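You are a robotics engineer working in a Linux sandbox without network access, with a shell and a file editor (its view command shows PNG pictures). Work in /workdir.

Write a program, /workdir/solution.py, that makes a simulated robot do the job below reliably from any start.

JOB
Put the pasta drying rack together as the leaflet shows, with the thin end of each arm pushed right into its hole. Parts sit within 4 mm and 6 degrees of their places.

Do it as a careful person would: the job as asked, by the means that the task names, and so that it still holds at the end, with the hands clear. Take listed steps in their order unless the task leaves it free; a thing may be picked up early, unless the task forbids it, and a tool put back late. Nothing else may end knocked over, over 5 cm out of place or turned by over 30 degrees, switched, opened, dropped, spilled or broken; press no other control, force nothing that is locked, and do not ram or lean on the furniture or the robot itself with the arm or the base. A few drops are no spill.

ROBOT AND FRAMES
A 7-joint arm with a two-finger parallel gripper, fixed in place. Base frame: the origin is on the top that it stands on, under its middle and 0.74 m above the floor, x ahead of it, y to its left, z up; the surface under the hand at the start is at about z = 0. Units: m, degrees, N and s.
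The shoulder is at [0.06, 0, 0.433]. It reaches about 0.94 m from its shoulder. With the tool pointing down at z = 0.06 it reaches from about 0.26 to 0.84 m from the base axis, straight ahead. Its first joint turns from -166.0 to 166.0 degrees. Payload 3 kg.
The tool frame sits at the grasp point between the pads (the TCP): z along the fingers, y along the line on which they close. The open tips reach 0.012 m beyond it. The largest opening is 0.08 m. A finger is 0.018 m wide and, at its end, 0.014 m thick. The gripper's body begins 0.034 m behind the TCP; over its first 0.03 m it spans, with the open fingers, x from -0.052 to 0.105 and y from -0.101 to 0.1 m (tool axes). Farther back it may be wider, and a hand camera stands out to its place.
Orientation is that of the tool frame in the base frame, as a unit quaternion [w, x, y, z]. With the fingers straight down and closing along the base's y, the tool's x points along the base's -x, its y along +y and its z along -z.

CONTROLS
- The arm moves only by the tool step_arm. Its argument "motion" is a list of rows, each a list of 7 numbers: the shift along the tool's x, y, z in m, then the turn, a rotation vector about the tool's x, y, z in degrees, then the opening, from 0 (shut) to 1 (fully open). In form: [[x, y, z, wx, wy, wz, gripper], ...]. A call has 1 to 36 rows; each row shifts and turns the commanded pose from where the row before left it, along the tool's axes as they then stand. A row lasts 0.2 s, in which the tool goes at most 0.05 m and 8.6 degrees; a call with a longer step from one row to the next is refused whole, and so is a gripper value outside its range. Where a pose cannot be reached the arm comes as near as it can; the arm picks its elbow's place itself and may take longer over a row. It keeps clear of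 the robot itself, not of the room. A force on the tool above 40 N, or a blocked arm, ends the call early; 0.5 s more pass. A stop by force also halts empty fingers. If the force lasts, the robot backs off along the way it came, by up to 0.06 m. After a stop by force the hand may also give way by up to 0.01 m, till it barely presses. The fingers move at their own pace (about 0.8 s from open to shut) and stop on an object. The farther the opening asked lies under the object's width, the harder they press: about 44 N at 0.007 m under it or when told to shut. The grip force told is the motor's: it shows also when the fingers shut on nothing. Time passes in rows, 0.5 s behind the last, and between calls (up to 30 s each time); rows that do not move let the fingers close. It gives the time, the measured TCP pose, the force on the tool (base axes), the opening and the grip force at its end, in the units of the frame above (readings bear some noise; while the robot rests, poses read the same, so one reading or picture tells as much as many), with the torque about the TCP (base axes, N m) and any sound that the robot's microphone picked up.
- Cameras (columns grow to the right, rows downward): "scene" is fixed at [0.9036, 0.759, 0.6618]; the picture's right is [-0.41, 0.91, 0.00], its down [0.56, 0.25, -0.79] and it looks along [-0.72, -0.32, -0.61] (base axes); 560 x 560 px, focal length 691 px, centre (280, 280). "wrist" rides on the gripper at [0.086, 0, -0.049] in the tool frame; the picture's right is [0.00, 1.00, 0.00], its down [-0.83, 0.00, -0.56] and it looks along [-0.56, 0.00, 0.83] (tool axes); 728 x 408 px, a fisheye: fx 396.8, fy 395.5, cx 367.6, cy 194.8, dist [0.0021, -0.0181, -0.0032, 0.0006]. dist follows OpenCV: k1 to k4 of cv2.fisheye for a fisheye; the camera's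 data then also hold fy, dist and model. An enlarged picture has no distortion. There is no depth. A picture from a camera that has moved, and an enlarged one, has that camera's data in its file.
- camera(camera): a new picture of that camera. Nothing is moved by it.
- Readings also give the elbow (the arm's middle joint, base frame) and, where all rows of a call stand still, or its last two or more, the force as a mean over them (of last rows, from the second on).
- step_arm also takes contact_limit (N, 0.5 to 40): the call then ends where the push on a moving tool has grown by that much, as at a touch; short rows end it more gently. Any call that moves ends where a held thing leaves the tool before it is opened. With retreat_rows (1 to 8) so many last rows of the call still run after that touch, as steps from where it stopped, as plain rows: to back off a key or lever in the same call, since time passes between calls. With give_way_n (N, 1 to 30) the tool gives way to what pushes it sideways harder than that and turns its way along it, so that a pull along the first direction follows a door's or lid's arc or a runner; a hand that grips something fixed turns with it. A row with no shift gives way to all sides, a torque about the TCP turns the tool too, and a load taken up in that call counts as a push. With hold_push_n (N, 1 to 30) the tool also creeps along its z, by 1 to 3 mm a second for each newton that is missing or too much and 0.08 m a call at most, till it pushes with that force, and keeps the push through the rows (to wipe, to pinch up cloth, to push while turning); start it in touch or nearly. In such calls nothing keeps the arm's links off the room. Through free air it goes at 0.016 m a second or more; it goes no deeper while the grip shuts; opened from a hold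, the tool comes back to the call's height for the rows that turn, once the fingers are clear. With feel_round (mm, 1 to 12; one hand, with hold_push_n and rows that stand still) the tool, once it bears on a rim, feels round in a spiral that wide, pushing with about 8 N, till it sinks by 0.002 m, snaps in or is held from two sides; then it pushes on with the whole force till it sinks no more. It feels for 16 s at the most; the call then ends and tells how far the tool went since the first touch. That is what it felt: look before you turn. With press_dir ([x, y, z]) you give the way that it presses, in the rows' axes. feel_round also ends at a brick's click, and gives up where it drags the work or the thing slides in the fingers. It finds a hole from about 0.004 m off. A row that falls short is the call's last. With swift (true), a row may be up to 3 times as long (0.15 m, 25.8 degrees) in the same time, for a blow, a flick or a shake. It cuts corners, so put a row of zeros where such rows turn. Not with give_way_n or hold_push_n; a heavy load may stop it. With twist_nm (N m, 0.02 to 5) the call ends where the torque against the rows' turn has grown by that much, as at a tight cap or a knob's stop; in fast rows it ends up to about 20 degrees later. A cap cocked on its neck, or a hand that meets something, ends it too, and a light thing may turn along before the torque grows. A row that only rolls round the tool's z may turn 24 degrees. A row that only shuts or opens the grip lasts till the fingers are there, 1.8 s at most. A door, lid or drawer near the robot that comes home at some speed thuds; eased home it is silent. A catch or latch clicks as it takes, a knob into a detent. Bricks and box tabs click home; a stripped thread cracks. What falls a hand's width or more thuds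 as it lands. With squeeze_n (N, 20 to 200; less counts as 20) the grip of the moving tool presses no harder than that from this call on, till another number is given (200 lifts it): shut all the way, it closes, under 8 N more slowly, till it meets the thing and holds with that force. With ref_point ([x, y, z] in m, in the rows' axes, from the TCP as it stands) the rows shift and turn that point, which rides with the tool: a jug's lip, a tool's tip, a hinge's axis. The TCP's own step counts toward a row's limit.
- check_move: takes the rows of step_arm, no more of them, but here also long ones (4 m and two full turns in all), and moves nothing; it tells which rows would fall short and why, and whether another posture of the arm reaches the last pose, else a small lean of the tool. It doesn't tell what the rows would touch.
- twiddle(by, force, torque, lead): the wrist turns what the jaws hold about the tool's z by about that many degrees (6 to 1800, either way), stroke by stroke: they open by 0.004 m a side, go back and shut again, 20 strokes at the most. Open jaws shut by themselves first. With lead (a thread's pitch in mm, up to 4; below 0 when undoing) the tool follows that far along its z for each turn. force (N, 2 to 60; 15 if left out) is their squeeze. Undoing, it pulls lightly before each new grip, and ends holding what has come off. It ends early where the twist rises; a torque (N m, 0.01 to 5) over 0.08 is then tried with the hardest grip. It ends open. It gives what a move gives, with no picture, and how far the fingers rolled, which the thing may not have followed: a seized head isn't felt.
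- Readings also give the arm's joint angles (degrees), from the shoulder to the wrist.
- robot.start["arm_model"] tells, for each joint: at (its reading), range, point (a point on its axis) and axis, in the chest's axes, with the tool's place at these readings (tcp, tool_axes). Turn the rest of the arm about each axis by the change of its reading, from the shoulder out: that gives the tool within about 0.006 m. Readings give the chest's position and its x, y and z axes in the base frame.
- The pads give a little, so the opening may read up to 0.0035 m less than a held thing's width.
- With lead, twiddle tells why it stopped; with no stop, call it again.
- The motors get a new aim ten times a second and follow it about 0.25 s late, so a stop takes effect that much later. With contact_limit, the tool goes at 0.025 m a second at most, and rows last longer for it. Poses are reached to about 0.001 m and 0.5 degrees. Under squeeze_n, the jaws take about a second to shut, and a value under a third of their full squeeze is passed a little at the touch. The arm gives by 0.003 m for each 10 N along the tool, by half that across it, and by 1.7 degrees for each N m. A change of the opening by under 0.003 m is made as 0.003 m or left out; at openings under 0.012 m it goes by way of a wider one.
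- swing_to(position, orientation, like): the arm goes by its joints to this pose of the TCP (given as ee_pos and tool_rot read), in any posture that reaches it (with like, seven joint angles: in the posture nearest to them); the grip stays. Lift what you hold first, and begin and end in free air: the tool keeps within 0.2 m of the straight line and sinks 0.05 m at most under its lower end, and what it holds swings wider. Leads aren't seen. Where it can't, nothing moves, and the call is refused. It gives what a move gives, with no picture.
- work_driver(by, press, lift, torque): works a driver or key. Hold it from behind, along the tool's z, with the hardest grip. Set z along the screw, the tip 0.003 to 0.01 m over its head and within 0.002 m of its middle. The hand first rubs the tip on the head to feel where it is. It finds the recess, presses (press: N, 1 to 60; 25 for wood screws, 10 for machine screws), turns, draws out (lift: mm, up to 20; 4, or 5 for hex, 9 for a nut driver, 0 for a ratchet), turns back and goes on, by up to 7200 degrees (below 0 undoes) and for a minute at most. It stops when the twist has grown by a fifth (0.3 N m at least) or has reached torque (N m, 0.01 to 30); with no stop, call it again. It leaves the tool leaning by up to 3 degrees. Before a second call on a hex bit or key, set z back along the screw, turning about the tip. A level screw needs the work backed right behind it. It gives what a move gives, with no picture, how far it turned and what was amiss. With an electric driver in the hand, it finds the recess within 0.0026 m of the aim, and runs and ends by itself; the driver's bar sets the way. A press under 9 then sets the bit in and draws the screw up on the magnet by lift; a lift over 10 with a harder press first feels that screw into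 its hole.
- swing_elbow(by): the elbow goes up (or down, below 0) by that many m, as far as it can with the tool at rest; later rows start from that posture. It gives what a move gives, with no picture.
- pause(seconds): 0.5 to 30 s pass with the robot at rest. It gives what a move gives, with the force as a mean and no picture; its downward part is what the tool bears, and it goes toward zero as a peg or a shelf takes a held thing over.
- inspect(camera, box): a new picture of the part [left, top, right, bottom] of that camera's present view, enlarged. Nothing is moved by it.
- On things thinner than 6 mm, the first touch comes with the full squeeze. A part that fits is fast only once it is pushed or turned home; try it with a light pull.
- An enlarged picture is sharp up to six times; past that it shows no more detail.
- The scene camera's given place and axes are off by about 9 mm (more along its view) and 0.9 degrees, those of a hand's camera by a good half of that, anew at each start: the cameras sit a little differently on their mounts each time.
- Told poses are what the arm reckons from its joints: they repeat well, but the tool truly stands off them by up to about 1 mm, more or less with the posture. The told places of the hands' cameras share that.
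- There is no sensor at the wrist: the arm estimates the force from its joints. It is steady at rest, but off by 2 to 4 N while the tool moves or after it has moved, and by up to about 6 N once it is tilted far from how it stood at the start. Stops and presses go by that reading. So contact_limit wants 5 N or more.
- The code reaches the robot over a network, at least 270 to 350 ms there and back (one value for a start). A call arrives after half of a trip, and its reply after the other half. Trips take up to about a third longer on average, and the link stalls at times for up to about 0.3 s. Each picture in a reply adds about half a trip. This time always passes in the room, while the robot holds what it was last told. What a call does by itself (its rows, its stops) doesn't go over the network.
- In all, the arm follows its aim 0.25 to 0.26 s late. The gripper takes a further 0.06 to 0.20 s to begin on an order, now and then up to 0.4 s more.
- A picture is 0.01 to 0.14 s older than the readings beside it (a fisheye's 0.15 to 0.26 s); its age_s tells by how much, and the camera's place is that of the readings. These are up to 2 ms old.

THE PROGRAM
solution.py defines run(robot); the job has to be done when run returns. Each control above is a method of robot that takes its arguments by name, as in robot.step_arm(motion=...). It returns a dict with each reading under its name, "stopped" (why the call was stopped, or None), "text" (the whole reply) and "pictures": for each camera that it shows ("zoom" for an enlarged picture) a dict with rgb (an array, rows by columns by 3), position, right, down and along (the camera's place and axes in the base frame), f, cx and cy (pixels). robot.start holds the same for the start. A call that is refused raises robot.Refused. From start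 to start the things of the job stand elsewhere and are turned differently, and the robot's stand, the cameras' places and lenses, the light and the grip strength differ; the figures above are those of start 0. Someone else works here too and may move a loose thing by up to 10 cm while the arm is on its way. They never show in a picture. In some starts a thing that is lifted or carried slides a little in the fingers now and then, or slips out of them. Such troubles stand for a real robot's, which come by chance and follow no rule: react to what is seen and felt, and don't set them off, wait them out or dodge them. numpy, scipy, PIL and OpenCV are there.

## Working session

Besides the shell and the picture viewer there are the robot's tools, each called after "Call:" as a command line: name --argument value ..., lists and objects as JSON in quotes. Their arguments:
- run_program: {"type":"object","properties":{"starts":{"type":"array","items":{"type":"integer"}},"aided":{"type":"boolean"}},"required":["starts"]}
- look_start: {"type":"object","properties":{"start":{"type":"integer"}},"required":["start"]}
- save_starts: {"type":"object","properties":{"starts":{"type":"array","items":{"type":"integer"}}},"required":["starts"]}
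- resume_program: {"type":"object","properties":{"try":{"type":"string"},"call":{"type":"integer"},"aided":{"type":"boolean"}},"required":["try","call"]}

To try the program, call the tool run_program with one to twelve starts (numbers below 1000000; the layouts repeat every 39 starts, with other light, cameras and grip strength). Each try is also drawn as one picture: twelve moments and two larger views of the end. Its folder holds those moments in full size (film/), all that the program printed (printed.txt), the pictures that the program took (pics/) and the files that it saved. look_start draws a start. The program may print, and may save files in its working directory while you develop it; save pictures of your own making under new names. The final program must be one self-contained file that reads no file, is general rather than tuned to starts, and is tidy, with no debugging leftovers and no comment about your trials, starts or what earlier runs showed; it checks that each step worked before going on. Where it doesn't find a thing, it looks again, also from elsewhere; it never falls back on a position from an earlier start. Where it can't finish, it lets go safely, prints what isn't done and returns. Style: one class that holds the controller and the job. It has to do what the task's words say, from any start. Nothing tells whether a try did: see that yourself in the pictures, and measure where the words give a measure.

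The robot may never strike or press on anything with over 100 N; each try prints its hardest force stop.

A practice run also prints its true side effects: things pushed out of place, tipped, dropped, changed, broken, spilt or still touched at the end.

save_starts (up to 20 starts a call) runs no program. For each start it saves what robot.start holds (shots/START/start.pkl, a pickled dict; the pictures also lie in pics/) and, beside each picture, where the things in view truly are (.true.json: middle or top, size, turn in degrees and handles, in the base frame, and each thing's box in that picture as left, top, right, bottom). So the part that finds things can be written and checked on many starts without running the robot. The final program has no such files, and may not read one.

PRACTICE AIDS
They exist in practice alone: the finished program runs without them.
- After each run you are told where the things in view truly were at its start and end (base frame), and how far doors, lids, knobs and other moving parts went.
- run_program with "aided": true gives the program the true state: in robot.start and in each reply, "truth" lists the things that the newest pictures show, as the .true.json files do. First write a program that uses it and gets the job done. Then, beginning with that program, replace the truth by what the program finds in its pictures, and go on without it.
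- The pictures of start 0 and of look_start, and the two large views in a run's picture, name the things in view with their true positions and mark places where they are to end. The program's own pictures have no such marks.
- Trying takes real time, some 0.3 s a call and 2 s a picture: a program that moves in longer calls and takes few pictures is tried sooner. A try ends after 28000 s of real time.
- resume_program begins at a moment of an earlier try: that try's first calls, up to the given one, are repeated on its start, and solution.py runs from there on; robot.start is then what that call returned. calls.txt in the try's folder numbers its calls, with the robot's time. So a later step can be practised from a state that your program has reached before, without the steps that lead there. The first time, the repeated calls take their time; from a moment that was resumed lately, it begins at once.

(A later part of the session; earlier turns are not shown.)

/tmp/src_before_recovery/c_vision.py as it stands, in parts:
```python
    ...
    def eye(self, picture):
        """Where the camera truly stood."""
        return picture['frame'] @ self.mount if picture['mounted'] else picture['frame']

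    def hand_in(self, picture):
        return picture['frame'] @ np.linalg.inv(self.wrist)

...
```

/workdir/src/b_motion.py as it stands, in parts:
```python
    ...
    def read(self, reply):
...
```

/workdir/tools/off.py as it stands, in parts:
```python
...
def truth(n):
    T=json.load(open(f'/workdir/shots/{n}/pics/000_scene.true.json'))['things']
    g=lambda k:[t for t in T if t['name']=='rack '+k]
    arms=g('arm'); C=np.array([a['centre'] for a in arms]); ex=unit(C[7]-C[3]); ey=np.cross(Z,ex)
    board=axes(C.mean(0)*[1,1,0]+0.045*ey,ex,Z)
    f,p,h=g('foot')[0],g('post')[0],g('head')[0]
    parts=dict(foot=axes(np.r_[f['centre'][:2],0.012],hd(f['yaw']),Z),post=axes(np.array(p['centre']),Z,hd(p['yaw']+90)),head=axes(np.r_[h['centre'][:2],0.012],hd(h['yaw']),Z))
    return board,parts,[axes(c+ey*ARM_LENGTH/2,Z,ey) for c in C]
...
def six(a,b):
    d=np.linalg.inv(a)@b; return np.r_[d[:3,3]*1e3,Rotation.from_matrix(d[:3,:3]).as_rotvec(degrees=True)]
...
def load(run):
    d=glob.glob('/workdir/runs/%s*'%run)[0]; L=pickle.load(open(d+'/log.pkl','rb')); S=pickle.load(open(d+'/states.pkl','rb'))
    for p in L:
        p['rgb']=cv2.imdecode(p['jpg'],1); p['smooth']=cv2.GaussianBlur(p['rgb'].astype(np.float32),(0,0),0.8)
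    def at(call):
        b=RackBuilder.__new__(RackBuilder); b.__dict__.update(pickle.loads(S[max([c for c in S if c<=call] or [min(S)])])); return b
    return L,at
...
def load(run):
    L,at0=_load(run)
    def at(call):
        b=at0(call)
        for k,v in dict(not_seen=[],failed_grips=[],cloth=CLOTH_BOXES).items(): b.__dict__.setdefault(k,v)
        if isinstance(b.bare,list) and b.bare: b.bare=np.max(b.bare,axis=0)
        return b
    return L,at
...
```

```bash
cd /workdir && ls runs | tail -14; cat tools/ed.py; cat tools/off.py; cat dev/g1.py dev/full.py dev/drop.py; grep -n "" runs/034_start85/trace.txt | sed -n '150,260p' | cut -c1-190
```

```text
033_start74
033_start75
034_start43
034_start48
034_start76
034_start77
034_start78
034_start79
034_start80
034_start81
034_start82
034_start83
034_start84
034_start85
def sub(f,a,b):
    f='/workdir/'+f; s=open(f).read(); assert s.count(a)==1,(f,a,s.count(a)); open(f,'w').write(s.replace(a,b))
def method(name,new):
    import glob,re
    for f in glob.glob('/workdir/src/*.py'):
        s=open(f).read(); m=re.search(r'(    @staticmethod\n)?    def %s\('%name,s)
        if m:
            e=re.search(r'\n(\n    def |\n    @|\n    # ----|\n\ndef )|\Z',s[m.end():]); j=m.end()+e.start()
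            open(f,'w').write(s[:m.start()]+new.strip('\n')+(s[j:] or '\n')); return
    raise KeyError(name)
# offline helpers: load the solution's pieces, make a builder with true poses
import glob, pickle, json, numpy as np, time, sys
src=''.join(open(f).read() for f in sorted(glob.glob('/workdir/src/*.py')))
exec(compile(src,'sol','exec'),globals())
np.set_printoptions(precision=3,suppress=True,linewidth=160)
class Fake:
    class Refused(Exception): pass
    def __init__(s,n): s.start=pickle.load(open(f'/workdir/shots/{n}/start.pkl','rb'))
def hd(deg): return np.array([np.cos(np.radians(deg)),np.sin(np.radians(deg)),0])
def truth(n):
    T=json.load(open(f'/workdir/shots/{n}/pics/000_scene.true.json'))['things']
    g=lambda k:[t for t in T if t['name']=='rack '+k]
    arms=g('arm'); C=np.array([a['centre'] for a in arms]); ex=unit(C[7]-C[3]); ey=np.cross(Z,ex)
    board=axes(C.mean(0)*[1,1,0]+0.045*ey,ex,Z)
    f,p,h=g('foot')[0],g('post')[0],g('head')[0]
    parts=dict(foot=axes(np.r_[f['centre'][:2],0.012],hd(f['yaw']),Z),post=axes(np.array(p['centre']),Z,hd(p['yaw']+90)),head=axes(np.r_[h['centre'][:2],0.012],hd(h['yaw']),Z))
    return board,parts,[axes(c+ey*ARM_LENGTH/2,Z,ey) for c in C]
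def builder(n):
    b=RackBuilder(Fake(n)); b.board,b.parts,b.loose_arms=truth(n); return b
def logs(b,run,n):
    L=pickle.load(open(f'/workdir/runs/{run:03d}_start{n}/log.pkl','rb')); out=[]
    for p in L:
        q=b.keep(p); q['width']=p.get('width',0.08); out.append(q)
    return out
def six(a,b):
    d=np.linalg.inv(a)@b; return np.r_[d[:3,3]*1e3,Rotation.from_matrix(d[:3,:3]).as_rotvec(degrees=True)]
inv=np.linalg.inv
def load(run):
    d=glob.glob('/workdir/runs/%s*'%run)[0]; L=pickle.load(open(d+'/log.pkl','rb')); S=pickle.load(open(d+'/states.pkl','rb'))
    for p in L:
        p['rgb']=cv2.imdecode(p['jpg'],1); p['smooth']=cv2.GaussianBlur(p['rgb'].astype(np.float32),(0,0),0.8)
    def at(call):
        b=RackBuilder.__new__(RackBuilder); b.__dict__.update(pickle.loads(S[max([c for c in S if c<=call] or [min(S)])])); return b
    return L,at
def draw(b,p,fits,size=None):
    im=p['rgb'][...,::-1].copy(); im=np.clip(im*(200/np.percentile(im,95)),0,255).astype(np.uint8); k=1
    if size: k=size/im.shape[0]; im=cv2.resize(im,None,fx=k,fy=k,interpolation=cv2.INTER_AREA)
    for kind,place,*_ in fits:
        pts,n,_=b.outline(p,kind,place); P=apply(place,pts); ok=b.in_sight(dict(p,load=None if p['load'] and p['load'][0]==kind else p['load']),P)
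        px=(b.project(p,apply(inv(b.eye(p)),P))+0.5)*k-0.5
        for q,o in zip(px,ok):
            if np.abs(q).max()<5000: cv2.circle(im,tuple(np.round(q).astype(int).tolist()),1 if o else 0,((0,255,0) if kind!='arm' else (255,80,0)) if o else (0,0,255),-1)
    return im
def montage(ims,cols,f='out/a.png'):
    h=max(i.shape[0] for i in ims); w=max(i.shape[1] for i in ims); rows=-(-len(ims)//cols); M=np.zeros((rows*h,cols*w,3),np.uint8)
    for k,i in enumerate(ims): M[k//cols*h:k//cols*h+i.shape[0],k%cols*w:k%cols*w+i.shape[1]]=i
    cv2.imwrite(f,M)
_load=load
def load(run):
    L,at0=_load(run)
    def at(call):
        b=at0(call)
        for k,v in dict(not_seen=[],failed_grips=[],cloth=CLOTH_BOXES).items(): b.__dict__.setdefault(k,v)
        if isinstance(b.bare,list) and b.bare: b.bare=np.max(b.bare,axis=0)
        return b
    return L,at
def ends(b,a): return apply(inv(b.board)@a,[0*Z,-ARM_LENGTH*Z]).round(3).tolist()
def run(robot):
    b=resume(robot,'023_start55',147); drive(b)
def run(robot): drive(Dev(robot))
RATE={'arm':0.4,'post':0.0,'head':0.0}
class Dropper(Dev):
    drop=None; drops=0
    def lose(s):
        s.drop=None; s.drops+=1; s.say('DROP',s.held[0],'from',apply(inv(s.board),middle_of(s.held[0],s.tool@s.held[1])).round(3),'filled',s.filled)
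        s.set_opening(OPENINGS[s.held[0]]); s.set_opening(0)
    def pick(s,kind,place,grips):
        r=super().pick(kind,place,grips); s.drop=None
        if s.held and s.rng.random()<RATE[kind] and s.drops<6:
            if s.rng.random()<0.25: s.lose()
            else: s.drop=s.rng.integers(1,3)
        return r
    def swing(s,p):
        if s.drop and s.held:
            s.drop-=1
            if s.drop==0:
                s.drop=None; super().swing(s.joints+s.rng.uniform(0.2,1)*(p-s.joints)); s.lose()
        return super().swing(p)
    def take_stock(s):
        old=list(s.loose_arms); super().take_stock()
        for a in s.loose_arms:
            if s.drops and not any(np.linalg.norm(middle_of('arm',a)-middle_of('arm',o))<0.008 for o in old):
                e=apply(inv(s.board)@a,[0*Z,-ARM_LENGTH*Z]); s.say('LANDED',e[0].round(3),e[1].round(3))
        if s.missing(): s.say('MISSING',s.missing())
def run(robot):
    b=Dropper(robot); b.rng=np.random.default_rng(int(abs(robot.start['joint angles'][0]*1000+robot.start['joint angles'][3]*77))); drive(b)
150:[190 482s p47]    depth 16.4 tip vs rest [-0.6 -0.3  5. ]
151:[193 486s p48]    fit measure_head head 1.47 [ 0. -0. -0. -0.  0. -0.]
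152:[193 486s p48]    arm 7 out 0.0 sup 0.99
153:[193 486s p48]    plan [-0.23 -0.04]>3
154:[193 486s p48] take_hold arm
155:[196 495s p49]    fit look_closely arm 0.91 [-0.  -0.1 -1.9  0.2  0.   0. ]
156:[196 495s p49]    fit look_closely arm 0.91 [-0.  0.  0. -0.  0.  0.]
157:[199 504s p49]    held True 0.0088 [67.  0.  8.  0. 86.  0.] [-0.23 -0.04  0.03]
158:[200 506s p49] mount_arm
159:[203 514s p50]    fit measure_load arm 0.10 [-3.   0.6  0.  -0.   0.8 -0. ]
160:[203 514s p50]    fit measure_load arm 0.46 [40.9 -0.7 -6.6 -0.  36.   0. ]
161:[203 514s p50]    fit measure_load arm 0.45 [-0.2  0.   0.   0.  -0.   0. ]
162:[203 514s p50]    fit measure_load arm 0.44 [ 0.2 -0.   0.1  0.  -0.1 -0. ]
163:[203 514s p50] SETBACK It isn't clear how the arm sits in the fingers.
164:[203 514s p50] take_stock
165:[210 529s p52]    stop the held thing left the tool; the commanded pose is now the measured o z 351.1 F [-5.9, -1.8, 0.2] w 0.0 
166:[210 529s p52] SETBACK The arm slipped out of the fingers.
167:[210 529s p52] take_stock
168:[211 531s p52]    stop  z 352.9 F [-1.0, -0.3, 1.0] w 0.08 ['heard: thud']
169:[220 544s p55] check_rack
170:[222 547s p56]    fit measure_head head 1.39 [ 0. -0.  0. -0. -0.  0.]
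171:[222 547s p56]    arm 0 out 0.0 sup 0.99
172:[222 547s p56]    arm 1 out 0.0 sup 0.95
173:[222 547s p56]    arm 2 out 0.0 sup 0.99
174:[222 547s p56]    arm 4 out 2.6 sup 0.95
175:[222 547s p56]    arm 5 out 0.0 sup 0.96
176:[222 547s p56]    arm 6 out 0.0 sup 0.88
177:[222 547s p56]    arm 7 out 0.0 sup 0.94
178:[222 547s p56]    stock ['foot', 'post', 'head'] 1 fixed {'head', 'post'} {0, 1, 2, 4, 5, 6, 7} mount [-0.6  0.1  4.6  0.1  0.3  0.6]
179:[222 547s p56] push_again 4
180:[222 547s p56] take_hold arm
181:[226 564s p57]    fit look_closely arm 0.17 [-0.5  2.  -0.2 -0.6 -0.   0. ]
182:[226 564s p57] SETBACK The arm isn't where it was.
183:[226 564s p57] take_stock
184:[235 580s p60] check_rack
185:[237 584s p61]    fit measure_head head 1.29 [ 0.  0. -0.  0. -0. -0.]
186:[237 584s p61]    arm 0 out 0.0 sup 0.99
187:[237 584s p61]    arm 1 out 0.0 sup 0.95
188:[237 584s p61]    arm 2 out 0.0 sup 0.99
189:[237 584s p61]    arm 4 out 2.5 sup 0.95
190:[237 584s p61]    arm 5 out 0.0 sup 0.95
191:[237 584s p61]    arm 6 out 0.0 sup 0.88
192:[237 584s p61]    arm 7 out 0.0 sup 0.92
193:[237 584s p61]    fit take_stock arm 0.67 [ 0.   0.8  0.3 -0.4 -0.   0. ]
194:[237 584s p61]    fit take_stock arm 0.68 [ 1.8  1.4  0.1 -0.3 -0.2 -0. ]
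195:[237 584s p61]    fit take_stock arm 0.35 [ 1.3  2.8  1.6 -0.7  1.5  0. ]
196:[237 584s p61]    stock ['foot', 'post', 'head'] 1 fixed {'head', 'post'} {0, 1, 2, 4, 5, 6, 7} mount [-0.6  0.1  4.6  0.1  0.3  0.6]
197:[237 584s p61] push_again 4
198:[237 584s p61] take_hold arm
199:[241 594s p62]    fit look_closely arm 0.16 [-0.   3.1 -0.4 -1.6  0.  -0. ]
200:[241 594s p62]    fit look_closely arm 0.19 [-1.1  3.   0.  -1.5  0.5  0. ]
201:[241 594s p62] SETBACK The arm isn't where it was.
202:[241 594s p62] take_stock
203:[250 611s p65] check_rack
204:[252 615s p66]    fit measure_head head 1.34 [ 0.  0. -0. -0. -0. -0.]
205:[252 615s p66]    arm 0 out 0.0 sup 0.99
206:[252 615s p66]    arm 1 out 0.0 sup 0.96
207:[252 615s p66]    arm 2 out 0.0 sup 0.98
208:[252 615s p66]    arm 4 out 2.6 sup 0.95
209:[252 615s p66]    arm 5 out 0.0 sup 0.96
210:[252 615s p66]    arm 6 out 0.0 sup 0.90
211:[252 615s p66]    arm 7 out 0.0 sup 0.93
212:[252 615s p66]    fit take_stock arm 0.71 [ 0.  -0.7  1.   0.1 -0.   0. ]
213:[252 615s p66]    fit take_stock arm 0.67 [ 1.9  0.   0.9  0.2 -0.   0. ]
214:[252 615s p66]    fit take_stock arm 0.10 [ 0.   0.4  0.2  0.2 -0.  -0. ]
215:[252 615s p66]    fit take_stock arm 0.28 [-0.5  1.7  0.1  0.2  0.8  0. ]
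216:[252 615s p66]    stock ['foot', 'post', 'head'] 1 fixed {'head', 'post'} {0, 1, 2, 4, 5, 6, 7} mount [-0.6  0.1  4.6  0.1  0.3  0.6]
217:[252 615s p66] push_again 4
218:[252 615s p66] take_hold arm
219:[256 626s p67]    fit look_closely arm 0.18 [-0.   2.3 -0.  -1.4  0.   0. ]
220:[256 626s p67]    fit look_closely arm 0.17 [-1.7  2.7 -0.5 -1.6  0.6 -0. ]
221:[256 626s p67] SETBACK The arm isn't where it was.
222:[256 626s p67] take_stock
223:[265 642s p70] check_rack
224:[267 646s p71]    fit measure_head head 1.36 [ 0. -0.  0. -0. -0.  0.]
225:[267 646s p71]    arm 0 out 0.0 sup 0.99
226:[267 646s p71]    arm 1 out 0.0 sup 0.96
227:[267 646s p71]    arm 2 out 0.0 sup 0.99
228:[267 646s p71]    arm 4 out 2.6 sup 0.96
229:[267 646s p71]    arm 5 out 0.0 sup 0.97
230:[267 646s p71]    arm 6 out 0.0 sup 0.90
231:[267 646s p71]    arm 7 out 0.0 sup 0.91
232:[267 646s p71]    fit take_stock arm 0.78 [-0.   0.5 -0.6 -0.   0.  -0. ]
233:[267 646s p71]    fit take_stock arm 0.15 [ 0.  -0.4  0.9  0.3 -0.  -0. ]
234:[267 646s p71]    fit take_stock arm 0.24 [-0.4  1.1  0.8 -0.1  1.  -0. ]
235:[267 646s p71]    stock ['foot', 'post', 'head'] 1 fixed {'head', 'post'} {0, 1, 2, 4, 5, 6, 7} mount [-0.6  0.1  4.6  0.1  0.3  0.6]
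236:[267 646s p71] push_again 4
237:[267 646s p71] take_hold arm
238:[271 657s p72]    fit look_closely arm 0.16 [-0.   2.   0.  -0.8  0.  -0. ]
239:[271 657s p72]    fit look_closely arm 0.19 [-1.4  1.7  0.3 -0.5  0.3 -0. ]
240:[271 657s p72] SETBACK The arm isn't where it was.
241:[271 657s p72] take_stock
242:[280 675s p75] check_rack
243:[282 679s p76]    fit measure_head head 1.37 [ 0. -0. -0. -0. -0. -0.]
244:[282 679s p76]    arm 0 out 0.0 sup 0.99
245:[282 679s p76]    arm 1 out 0.0 sup 0.96
246:[282 679s p76]    arm 2 out 0.0 sup 0.98
247:[282 679s p76]    arm 4 out 2.6 sup 0.96
248:[282 679s p76]    arm 5 out 0.0 sup 0.97
249:[282 679s p76]    arm 6 out 0.0 sup 0.87
250:[282 679s p76]    arm 7 out 0.0 sup 0.93
251:[282 679s p76]    fit take_stock arm 0.75 [ 0.  -0.5  0.2  0.2  0.   0. ]
252:[282 679s p76]    fit take_stock arm 0.74 [ 0.6 -0.2  0.1 -0.1  0.5  0. ]
253:[282 679s p76]    fit take_stock arm 0.16 [-0.   0.2  2.  -1.8  0.  -0. ]
254:[282 679s p76]    fit take_stock arm 0.19 [ 0.1 -0.8  1.8 -0.1  0.9 -0. ]
255:[282 679s p76]    stock ['foot', 'post', 'head'] 1 fixed {'head', 'post'} {0, 1, 2, 4, 5, 6, 7} mount [-0.6  0.1  4.6  0.1  0.3  0.6]
256:[282 679s p76] push_again 4
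257:[282 679s p76] take_hold arm
258:[286 691s p77]    fit look_closely arm 0.18 [-0.   2.2  2.4 -0.5  0.   0. ]
259:[286 691s p77]    fit look_closely arm 0.16 [-2.6  2.4  1.2 -0.9  1.5  0. ]
260:[286 691s p77] SETBACK The arm isn't where it was.
```

```bash
cd /workdir && cat tools/yaw.py; cat tools/sm.py; cat tools/lm.py; python tools/sm.py 034 | cut -c1-250 | head -80
```

```text
exec(open('/workdir/tools/off.py').read())
import re
def armyaw(b,p,h):
    out=b.shoulder_gap(p,h); g=b.seat(h,-SAG*out,out)
    a,s=b.best_fit('arm',[g@turn(X,y) for y in(0,2,-2)],[p],0.002,SPREADS['in hole'],b.boxes([('head',b.parts['head'])],0.0005))
    a,s,_=b.fit([('arm',a,SPREADS['in hole'])],[p],0.0006,b.boxes([('head',b.parts['head'])],0.0005))[0]
    return apply(inv(b.seat(h,0)),middle_of('arm',a))*1e3,s
for run in sorted(sum([glob.glob('runs/%s*'%a) for a in sys.argv[1:]],[])):
    L,at=load(run[5:]); T=open(run+'/trace.txt').read().splitlines(); rel={}
    for i,l in enumerate(T):
        m=re.match(r'\[(\d+) \d+s p(\d+)\]    arm (\d) out',l)
        if m and 'measure_head' in T[i-1] and 'depth' in T[i-2]:
            call,pic,h=map(int,m.groups()); b=at(call); p=L[pic-1]; tw=heading((inv(b.home('head'))@b.parts['head'])[:3,0]); rel[h]='%d:%+.1f(%+.1f>%+.1f)'%(h,armyaw(b,p,h)[0][1],tw0 if (tw0:=heading((inv(at(call-1).home('head'))@at(call-1).parts['head'])[:3,0])) else 0,tw)
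    print(run[5:],*rel.values())
    b=at(10**6); p=L[-1]; b.parts['head']=b.measure_head(p)[0]
    tr=pickle.load(open(run+'/truth.pkl','rb'))[-1][2]; hc=np.array([t[1] for t in tr if t[0]=='rack head'][0]); A=[np.array(t[1])-hc for t in tr if t[0]=='rack arm']
    tw=heading((inv(b.home('head'))@b.parts['head'])[:3,0]); fy=[t[2] for t in tr if t[0]=='rack foot'][0]; s='   end twist %.1f '%tw
    for h in rel:
        S=b.seat(h,0); v=max(A,key=lambda v:-v@S[:3,2]); s+=' %d:%+.1f/%+.1f'%(h,armyaw(b,p,h)[0][1],v@S[:3,1]*1e3)
    print(s)
import glob,re,sys
for run in sorted(sum([glob.glob('runs/%s*'%a) for a in sys.argv[1:]],[])):
    T=open(run+'/trace.txt').read().splitlines(); out=[]; ev=[]
    for l in T:
        t=l.split('] ',1)[-1].split()
        if not t: continue
        if t[0]=='enter': out.append(' |'+t[1])
        elif t[0]=='depth': out.append(' %.0f'%float(t[1]))
        elif t[0]=='entered': out.append('+' if t[1]=='True' else 'X')
        elif t[0]=='push_again': out.append(' AGAIN'+t[1])
        elif t[0]=='set_aside': out.append(' ~')
        elif t[0]=='press_on': out.append(' P')
        elif t[0] in('SETBACK','REFUSED','DROP','LANDED','MISSING') and 'slipped' not in l: ev.append(l[:150])
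        elif t[0]=='stop' and not re.search('changed by as much',l): ev.append(l[:170])
    print(run[5:],''.join(out))
    for e in dict.fromkeys(ev): print('     ',e)
# lm.py cols size run:pic ...
exec(open('tools/off.py').read())
ims=[]; R={}
for a in sys.argv[3:]:
    run,ks=a.split(':'); L,at=load(run)
    for i in map(int,ks.split(',')):
        p=L[i-1]; b=at(p['call']); b.mount=p['mount'] if p['call']>9 else at(12).mount
        im=draw(b,p,p.get('fits',[]),int(sys.argv[2])); cv2.putText(im,'%s:%d'%(run[-2:],i),(4,16),0,0.55,(0,255,255),1); ims.append(im)
montage(ims,int(sys.argv[1]))
034_start43  P P P |6 7+ 17 |0 7+ 17 |2 6+ 16 |4 6+ 16 |1 7+ 17 |3 7+ 17 |5 8+ 20 |7 7+ 17
034_start48  P P ~ |2 7+ 16 |4 6+ 16 |6 7+ 17 |0 6+ 17 |1 7+ 17 |5 7+ 18 |3 7+ 16 |7 7+ 16
034_start76  P P ~ |2 8+ 17 |6 7+ 16 |0 8+ 17 |4 7+ 18 |1 7+ 17 ~ |5 8+ 16 |7 5+ 6 33 |3 6+ 16
034_start77  P P ~ |2 7+ 16 |6 6+ 16 |0 7+ 16 AGAIN0 16 |4 7+ 17 |1 8+ 20 |3 7+ 16 |7 7+ 16 |5 7+ 17
      [40 91s p9]    stop stopped in row 6: the held thing left the tool; the commanded pose is  z 111.8 F [-0.1, 0.8, -1.8] w 0.0167 
      [218 566s p52]    stop the held thing left the tool; the commanded pose is now the measured o z 115.4 F [1.0, 0.6, -1.8] w 0.0 
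034_start78  P P P ~ ~ |2 9+ 17 |4 6+ 17 |6 7+ 16 |0 7+ 17 ~ |3 8+ 17 |5 7+ 17 |1 7+ 16 |7 6+ 16
      [164 420s p37] SETBACK The arm isn't where it was.
034_start79  P P P ~ |2 7+ 16 |6 7+ 16 |4 7+ 16 |0 8+ 16 |5 8+ 17 |3 7+ 17 |1 6+ 17 |7 8+ 17
034_start80  P P ~ |2 7+ 17 |6 7+ 16 |0 8+ 14 17 |4 7+ 17 |1 8+ 16 |3 7+ 17 |7 7+ 17 ~ |5 8+ 13 17
      [231 624s p56] SETBACK The arm can't be brought to a hole.
      [247 665s p61] SETBACK The arm can't be brought to a hole.
034_start81  P P P ~ |2 7+ 16 |4 8+ 17 |6 6+ 16 |0 7+ 16 |7 7+ 16 |1 7+ 16 |5 8+ 17 |3 7+ 16
034_start82  P P P |6 8+ 18 |0 7+ 16 |2 7+ 16 |4 2 12+ 17 |1 8+ 17 |3 8+ 18 |5 8+ 18 |7 7+ 17
034_start83  P P ~ ~ |6 8+ 16 ~ |4 8+ 19 |2 6+ 16 ~ |0 7+ 16 |7 6+ 16 ~ |1 7+ 17 |5 8+ 17 |3 7+ 17
      [213 574s p45] SETBACK The arm isn't where it was.
      [243 682s p52]    stop stopped in row 1: the force on the tool passed its limit at 40 N (the  z 13.6 F [-2.1, 1.1, 4.4] w 0.0216 
      [275 772s p59] SETBACK The arm can't be brought to a hole.
      REFUSED 275 it found no way there; nothing moved
034_start84  P P ~ |2 6+ 16 |4 7+ 16 |6 7+ 16 |0 7+ 17 |1 7+ 16 |3 0 24+ 9 10 12 AGAIN3 17 |5 6+ 17 |7 7+ 17
      [59 169s p13]    stop the held thing left the tool; the commanded pose is now the measured o z 171.2 F [1.4, -1.1, 2.3] w 0.0 
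034_start85  P P P |2 7+ 16 |4 7+ 17 |6 7+ 16 |0 7+ 16 |1 4+ 4 22 |5 8+ 19 |7 7+ 16 AGAIN4 AGAIN4 AGAIN4 AGAIN4 AGAIN4 AGAIN4 AGAIN4 AGAIN4 AGAIN4 AGAIN4 AGAIN4
      [203 514s p50] SETBACK It isn't clear how the arm sits in the fingers.
      [210 529s p52]    stop the held thing left the tool; the commanded pose is now the measured o z 351.1 F [-5.9, -1.8, 0.2] w 0.0 
      [211 531s p52]    stop  z 352.9 F [-1.0, -0.3, 1.0] w 0.08 ['heard: thud']
      [226 564s p57] SETBACK The arm isn't where it was.
      [241 594s p62] SETBACK The arm isn't where it was.
      [256 626s p67] SETBACK The arm isn't where it was.
      [271 657s p72] SETBACK The arm isn't where it was.
      [286 691s p77] SETBACK The arm isn't where it was.
      [301 723s p82] SETBACK The arm isn't where it was.
      [316 755s p87] SETBACK The arm isn't where it was.
      [331 786s p92] SETBACK The arm isn't where it was.
      [346 818s p97] SETBACK The arm isn't where it was.
      [361 850s p102] SETBACK The arm isn't where it was.
      [376 880s p107] SETBACK The arm isn't where it was.
```

```bash
cd /workdir && python tools/lm.py 2 450 034_start85:49,50,51,52 && python - <<'E'
exec(open('tools/off.py').read())
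L,at=load('034_start85')
for i in (49,50,51):
    p=L[i]; b=at(p['call']); print(i,p['call'],p['width'],p['load'] and six(np.eye(4),p['load'][1]), b.hand_in(p).round(3))
S=pickle.load(open('runs/034_start85/states.pkl','rb')); print(sorted(S)[-20:])
E
sed -n 195,212p runs/034_start85/calls.txt | cut -c1-200
```

```text
49 203 0.0086 [66.594  0.     7.744  0.    86.102  0.   ] [[-0.656 -0.755  0.005  0.233]
 [-0.755  0.656  0.009 -0.474]
 [-0.01   0.002 -1.     0.298]
 [ 0.     0.     0.     1.   ]]
50 205 0.0086 [66.594  0.     7.744  0.    86.102  0.   ] [[-0.866 -0.006 -0.5    0.3  ]
 [-0.005  1.    -0.003 -0.503]
 [ 0.5   -0.    -0.866  0.395]
 [ 0.     0.     0.     1.   ]]
51 208 0.0086 [66.594  0.     7.744  0.    86.102  0.   ] [[ 0.124  0.966 -0.225  0.283]
 [ 0.867  0.005  0.498 -0.383]
 [ 0.483 -0.257 -0.837  0.256]
 [ 0.     0.     0.     1.   ]]
[139, 152, 159, 171, 180, 193, 200, 203, 210, 226, 241, 256, 271, 286, 301, 316, 331, 346, 361, 377]
195 495.1 s swing_to
196 495.5 s camera
197 498.0 s step_arm
198 502.9 s step_arm
199 504.4 s step_arm
200 506.3 s step_arm
201 510.2 s swing_to
202 513.7 s swing_to
203 514.2 s inspect
204 519.2 s swing_to
205 519.6 s camera
206 522.2 s swing_to
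207 524.0 s swing_to
208 524.4 s camera
209 527.1 s swing_to
210 529.3 s swing_to
211 531.4 s step_arm
212 533.9 s swing_to
```

View /workdir/out/a.png

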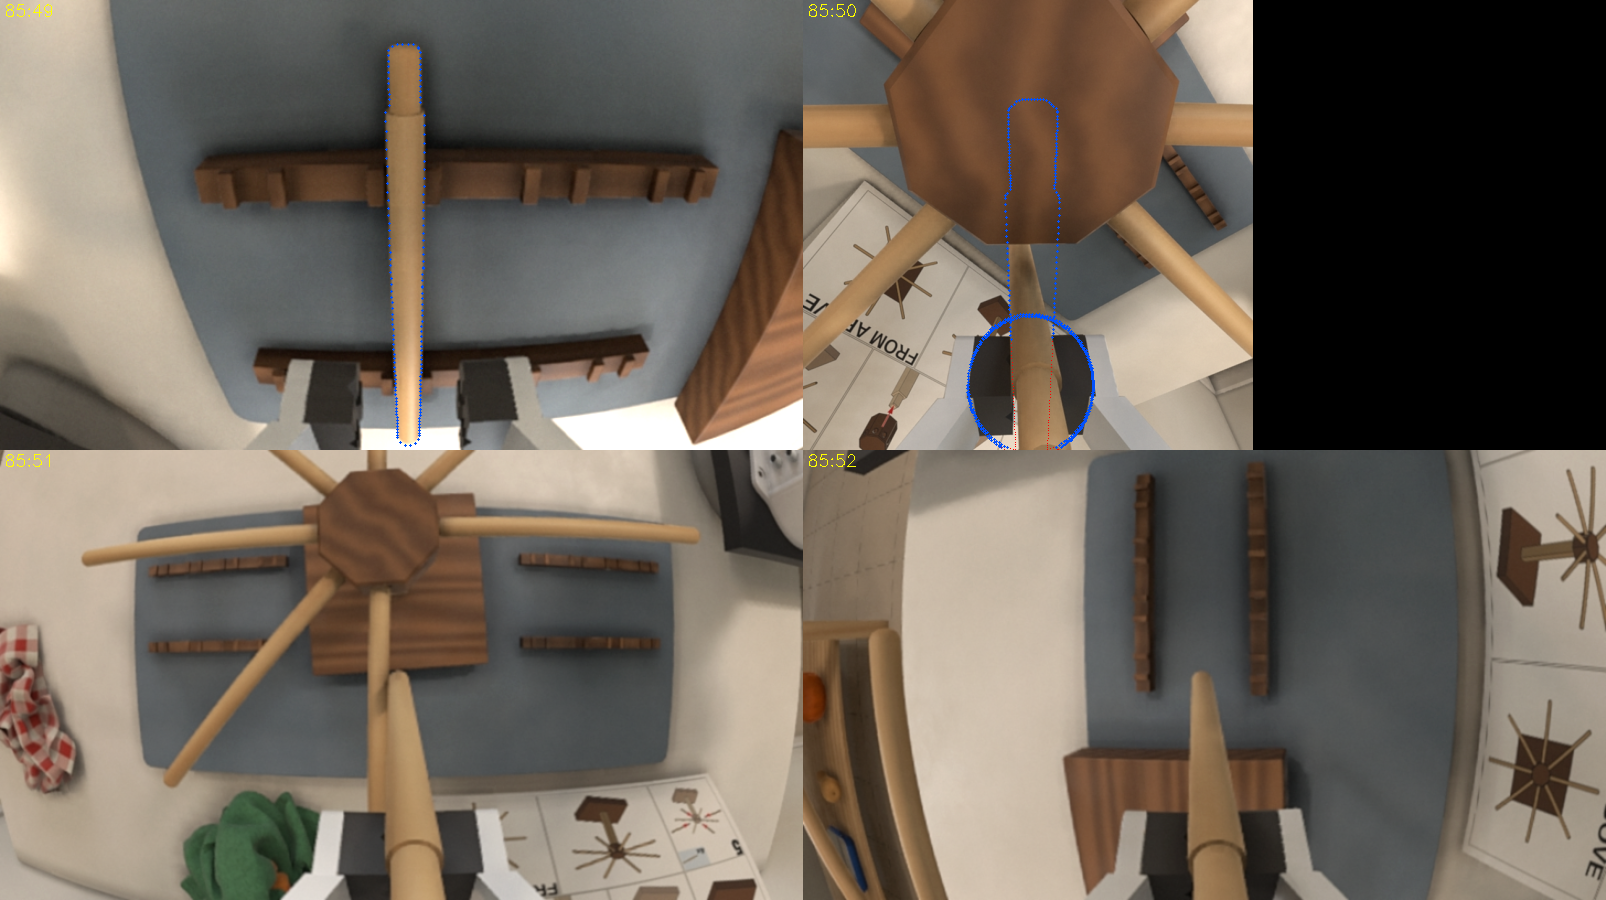

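```bash
cd /workdir && python tools/yaw.py 034 2>&1 | cut -c1-220
```

```text
034_start43 6:+0.3(-0.1>-0.1) 0:-1.6(-0.1>+0.1) 2:+0.0(+0.1>+0.1) 4:+0.4(+0.1>+0.0) 1:+0.6(+0.0>-0.1) 3:+0.1(-0.1>+0.4) 5:-1.0(+0.4>+0.4) 7:+0.1(+0.4>+0.2)
   end twist 0.2  6:+1.1/+1.3 0:-1.6/-0.8 2:-0.8/-0.5 4:-0.4/-0.8 1:+0.9/+1.4 3:-0.7/-0.5 5:-2.8/-3.6 7:+0.1/-0.0
034_start48 2:+0.6(+0.1>+0.0) 4:-0.6(+0.0>+0.2) 6:-0.4(+0.2>+0.2) 0:+0.7(+0.2>+0.1) 1:-0.3(+0.1>-0.1) 5:+1.1(-0.1>-0.1) 3:+0.1(-0.1>+0.1) 7:+0.1(+0.1>+0.1)
   end twist 0.1  2:+0.1/+0.2 4:-2.1/-2.7 6:-0.7/-0.6 0:+1.2/+1.0 1:-0.2/-0.4 5:+1.6/+1.4 3:-0.1/-0.5 7:-0.0/+0.5
034_start76 2:+0.2(-0.1>-0.1) 6:-0.9(-0.1>-0.0) 0:-0.5(-0.0>-0.0) 4:+0.4(-0.0>-0.1) 1:-0.4(-0.1>-0.1) 5:+0.2(-0.1>+0.1) 7:+0.3(+0.1>-0.4) 3:+0.0(-0.4>+0.1)
   end twist 0.1  2:+0.1/-0.0 6:-1.4/-0.6 0:-1.0/-1.4 4:-3.4/-2.7 1:+1.1/+0.5 5:-1.4/-0.3 7:+0.2/+0.7 3:-0.1/+0.6
034_start77 2:-0.3(-0.0>+0.2) 6:-0.2(+0.2>+0.5) 0:-0.3(+0.1>-0.1) 4:-0.3(-0.1>+0.3) 1:+0.2(+0.3>+0.2) 3:-0.3(+0.2>+0.7) 7:-0.8(+0.7>+0.3) 5:+0.4(+0.3>+0.2)
   end twist 0.2  2:-1.4/-1.3 6:+1.3/+0.7 0:-0.4/-0.3 4:-0.5/-1.3 1:-0.4/-0.4 3:-1.3/-1.2 7:-0.3/-0.5 5:+0.3/-0.5
034_start78 2:+0.1(-0.1>+0.0) 4:-0.2(+0.0>+0.3) 6:-0.5(+0.3>+0.0) 0:+0.4(+0.0>-0.1) 3:-1.9(+0.1>+1.0) 5:-1.0(+1.0>+1.3) 1:-0.2(+1.3>+0.0) 7:-0.4(+0.0>+0.0)
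   end twist -0.1  2:+0.4/+0.3 4:-1.2/-1.9 6:-1.3/-1.3 0:+0.6/+1.0 3:-1.5/-1.2 5:-0.1/-0.3 1:+0.4/+0.9 7:-0.4/-0.2
034_start79 2:+0.8(-0.3>-0.3) 6:+0.2(-0.3>-0.2) 4:-0.1(-0.2>-0.1) 0:-0.5(-0.1>-0.3) 5:+1.1(-0.3>-0.1) 3:+0.4(-0.1>-0.5) 1:+0.6(-0.5>-0.7) 7:+0.2(-0.7>-0.3)
   end twist -0.3  2:+1.1/+2.2 6:-0.9/-1.0 4:-0.3/+0.1 0:-0.8/+0.1 5:+0.9/+1.5 3:+1.0/+2.3 1:+1.2/+2.3 7:+0.3/+0.8
034_start80 2:+0.5(-0.0>-0.2) 6:+0.2(-0.2>-0.3) 0:-0.3(-0.3>-0.2) 4:-0.6(-0.2>-0.1) 1:-0.1(-0.1>+0.0) 3:+0.4(+0.0>+0.3) 7:-0.1(+0.3>-0.3) 5:+0.5(-0.3>-0.2)
   end twist -0.3  2:-0.6/-0.7 6:+0.3/+0.3 0:+0.8/+1.3 4:-1.2/-1.7 1:+0.6/+0.9 3:-1.4/-1.3 7:+1.4/+2.3 5:+0.1/+0.2
034_start81 2:+1.4(-0.2>-0.1) 4:-0.4(-0.1>+0.1) 6:-0.8(+0.1>-0.0) 0:-0.5(-0.0>-0.1) 7:+0.4(-0.1>-0.3) 1:+0.5(-0.3>+0.2) 5:-0.3(+0.2>-0.1) 3:+0.0(-0.1>-0.2)
   end twist -0.2  2:+0.2/-0.1 4:-0.5/-0.1 6:-0.7/-0.1 0:-1.2/-1.1 7:+0.7/+0.3 1:-0.9/-0.4 5:+0.4/+1.1 3:+0.0/+0.4
034_start82 6:-0.3(+0.5>+0.1) 0:-2.3(+0.1>+0.8) 2:-0.8(+0.8>+0.4) 4:-0.6(+0.4>-0.1) 1:-0.5(-0.1>+0.1) 3:-0.2(+0.1>+0.2) 5:-0.4(+0.2>+0.2) 7:-0.1(+0.2>+0.1)
   end twist 0.0  6:+1.5/+0.6 0:-2.1/-2.3 2:-1.1/-1.5 4:-0.9/-1.5 1:-0.0/-0.6 3:-0.3/-1.2 5:-0.7/-2.0 7:+0.1/-0.5
034_start83 6:+1.3(+0.1>-0.1) 4:+1.0(-0.1>+0.2) 2:+1.1(+0.2>-0.7) 0:+0.2(-0.7>+0.1) 7:+0.2(+0.1>+0.0) 1:-1.0(+0.1>+0.8) 5:-0.7(+0.8>+0.1) 3:+0.2(+0.1>-0.2)
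   end twist -0.2  6:+2.1/+2.0 4:+1.8/+2.0 2:+1.1/+2.0 0:-0.0/-0.0 7:+0.8/+0.4 1:-1.9/-1.8 5:-1.3/-1.1 3:+0.1/+0.3
034_start84 2:+1.0(+0.0>-0.1) 4:-0.4(-0.1>+0.2) 6:-0.3(+0.2>-0.0) 0:-0.4(-0.0>-0.2) 1:+0.5(-0.2>-0.0) 3:+0.2(+0.1>+0.4) 5:+0.3(+0.4>+0.6) 7:+0.1(+0.6>+0.0)
   end twist -0.0  2:-2.3/-2.7 4:-0.7/+0.1 6:+1.7/+2.1 0:-1.7/-1.3 1:-1.9/-1.2 3:-0.5/-0.2 5:+0.4/+0.8 7:-0.1/+0.7
034_start85 2:+0.7(+0.2>+0.0) 4:-0.8(+0.0>+0.4) 6:-1.6(+0.4>+0.8) 0:-1.0(+0.8>+0.2) 1:+0.3(+0.2>-0.3) 5:+0.4(-0.3>-0.3) 7:-0.7(-0.3>+0.3)
   end twist 2.7  2:+5.3/+6.1 4:+4.8/+23.8 6:-0.9/-1.1 0:+0.0/-3.9 1:+0.0/+1.1 5:+1.2/-136.7 7:+0.0/-1.8
```

```bash
cd /workdir && python - <<'E'
import pickle
T=pickle.load(open('runs/034_start81/truth.pkl','rb'))
print(T[-1])
E
ls runs/034_start81; cat shots/0/pics/000_scene.true.json | head -c 1800
```

```text
(227, 'inspect', [('rack foot', [0.61, 0.153, 0.029], -2.0), ('rack post', [0.61, 0.153, 0.136], 88.0), ('rack head', [0.609, 0.154, 0.25], 178.0), ('rack arm', [0.613, 0.252, 0.262], 88.0), ('rack arm', [0.681, 0.22, 0.262], 42.0), ('rack arm', [0.538, 0.087, 0.262], -137.0), ('rack arm', [0.676, 0.082, 0.262], -47.0), ('rack arm', [0.707, 0.149, 0.262], -3.0), ('rack arm', [0.512, 0.158, 0.262], 178.0), ('rack arm', [0.605, 0.056, 0.262], -93.0), ('rack arm', [0.543, 0.225, 0.262], 133.0)])
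calls.txt
film
film.png
log.pkl
pics
printed.txt
solution.py
states.pkl
trace.txt
truth.pkl
{"time_s": 0.0, "things": [{"name": "rack foot", "centre": [0.246, 0.516, 0.029], "size": [0.176, 0.176, 0.034], "yaw": -130.0, "tilt": 0, "foot_top_z": [0.012, 0.046], "box": [215, 262, 392, 397]}, {"name": "rack post", "centre": [0.003, 0.489, 0.025], "size": [0.026, 0.026, 0.228], "yaw": 136.0, "tilt": 90, "foot_top_z": [0.012, 0.038], "box": [306, 190, 381, 273]}, {"name": "rack head", "centre": [0.133, 0.633, 0.036], "size": [0.058, 0.058, 0.047], "yaw": -167.0, "tilt": 0, "foot_top_z": [0.012, 0.059], "box": [385, 267, 431, 319]}, {"name": "rack arm", "centre": [0.13, 0.406, 0.029], "size": [0.17, 0.01, 0.01], "yaw": -43.0, "tilt": 7, "foot_top_z": [0.023, 0.035], "box": [208, 242, 313, 273]}, {"name": "rack arm", "centre": [0.1, 0.373, 0.029], "size": [0.17, 0.01, 0.01], "yaw": -43.0, "tilt": 7, "foot_top_z": [0.023, 0.035], "box": [198, 227, 301, 256]}, {"name": "rack arm", "centre": [0.069, 0.34, 0.029], "size": [0.17, 0.01, 0.01], "yaw": -43.0, "tilt": 7, "foot_top_z": [0.023, 0.035], "box": [189, 213, 289, 240]}, {"name": "rack arm", "centre": [0.038, 0.307, 0.029], "size": [0.17, 0.01, 0.01], "yaw": -43.0, "tilt": 7, "foot_top_z": [0.023, 0.035], "box": [180, 199, 278, 226]}, {"name": "rack arm", "centre": [0.328, 0.618, 0.029], "size": [0.17, 0.01, 0.01], "yaw": -43.0, "tilt": 7, "foot_top_z": [0.023, 0.035], "box": [289, 365, 414, 412]}, {"name": "rack arm", "centre": [0.359, 0.651, 0.029], "size": [0.17, 0.01, 0.01], "yaw": -43.0, "tilt": 7, "foot_top_z": [0.023, 0.035], "box": [306, 389, 435, 440]}, {"name": "rack arm", "centre": [0.389, 0.684, 0.029], "size": [0.17, 0.01, 0.01], "yaw": -43.0, "tilt": 7, "foot_top_z": [0.023, 0.035], "box": [323, 416, 457, 471]}, {"name":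 "rack arm", "centre": [0.42, 0.717, 0.029], "size": [0.17, 0.01, 0.01], "yaw": -43.
```

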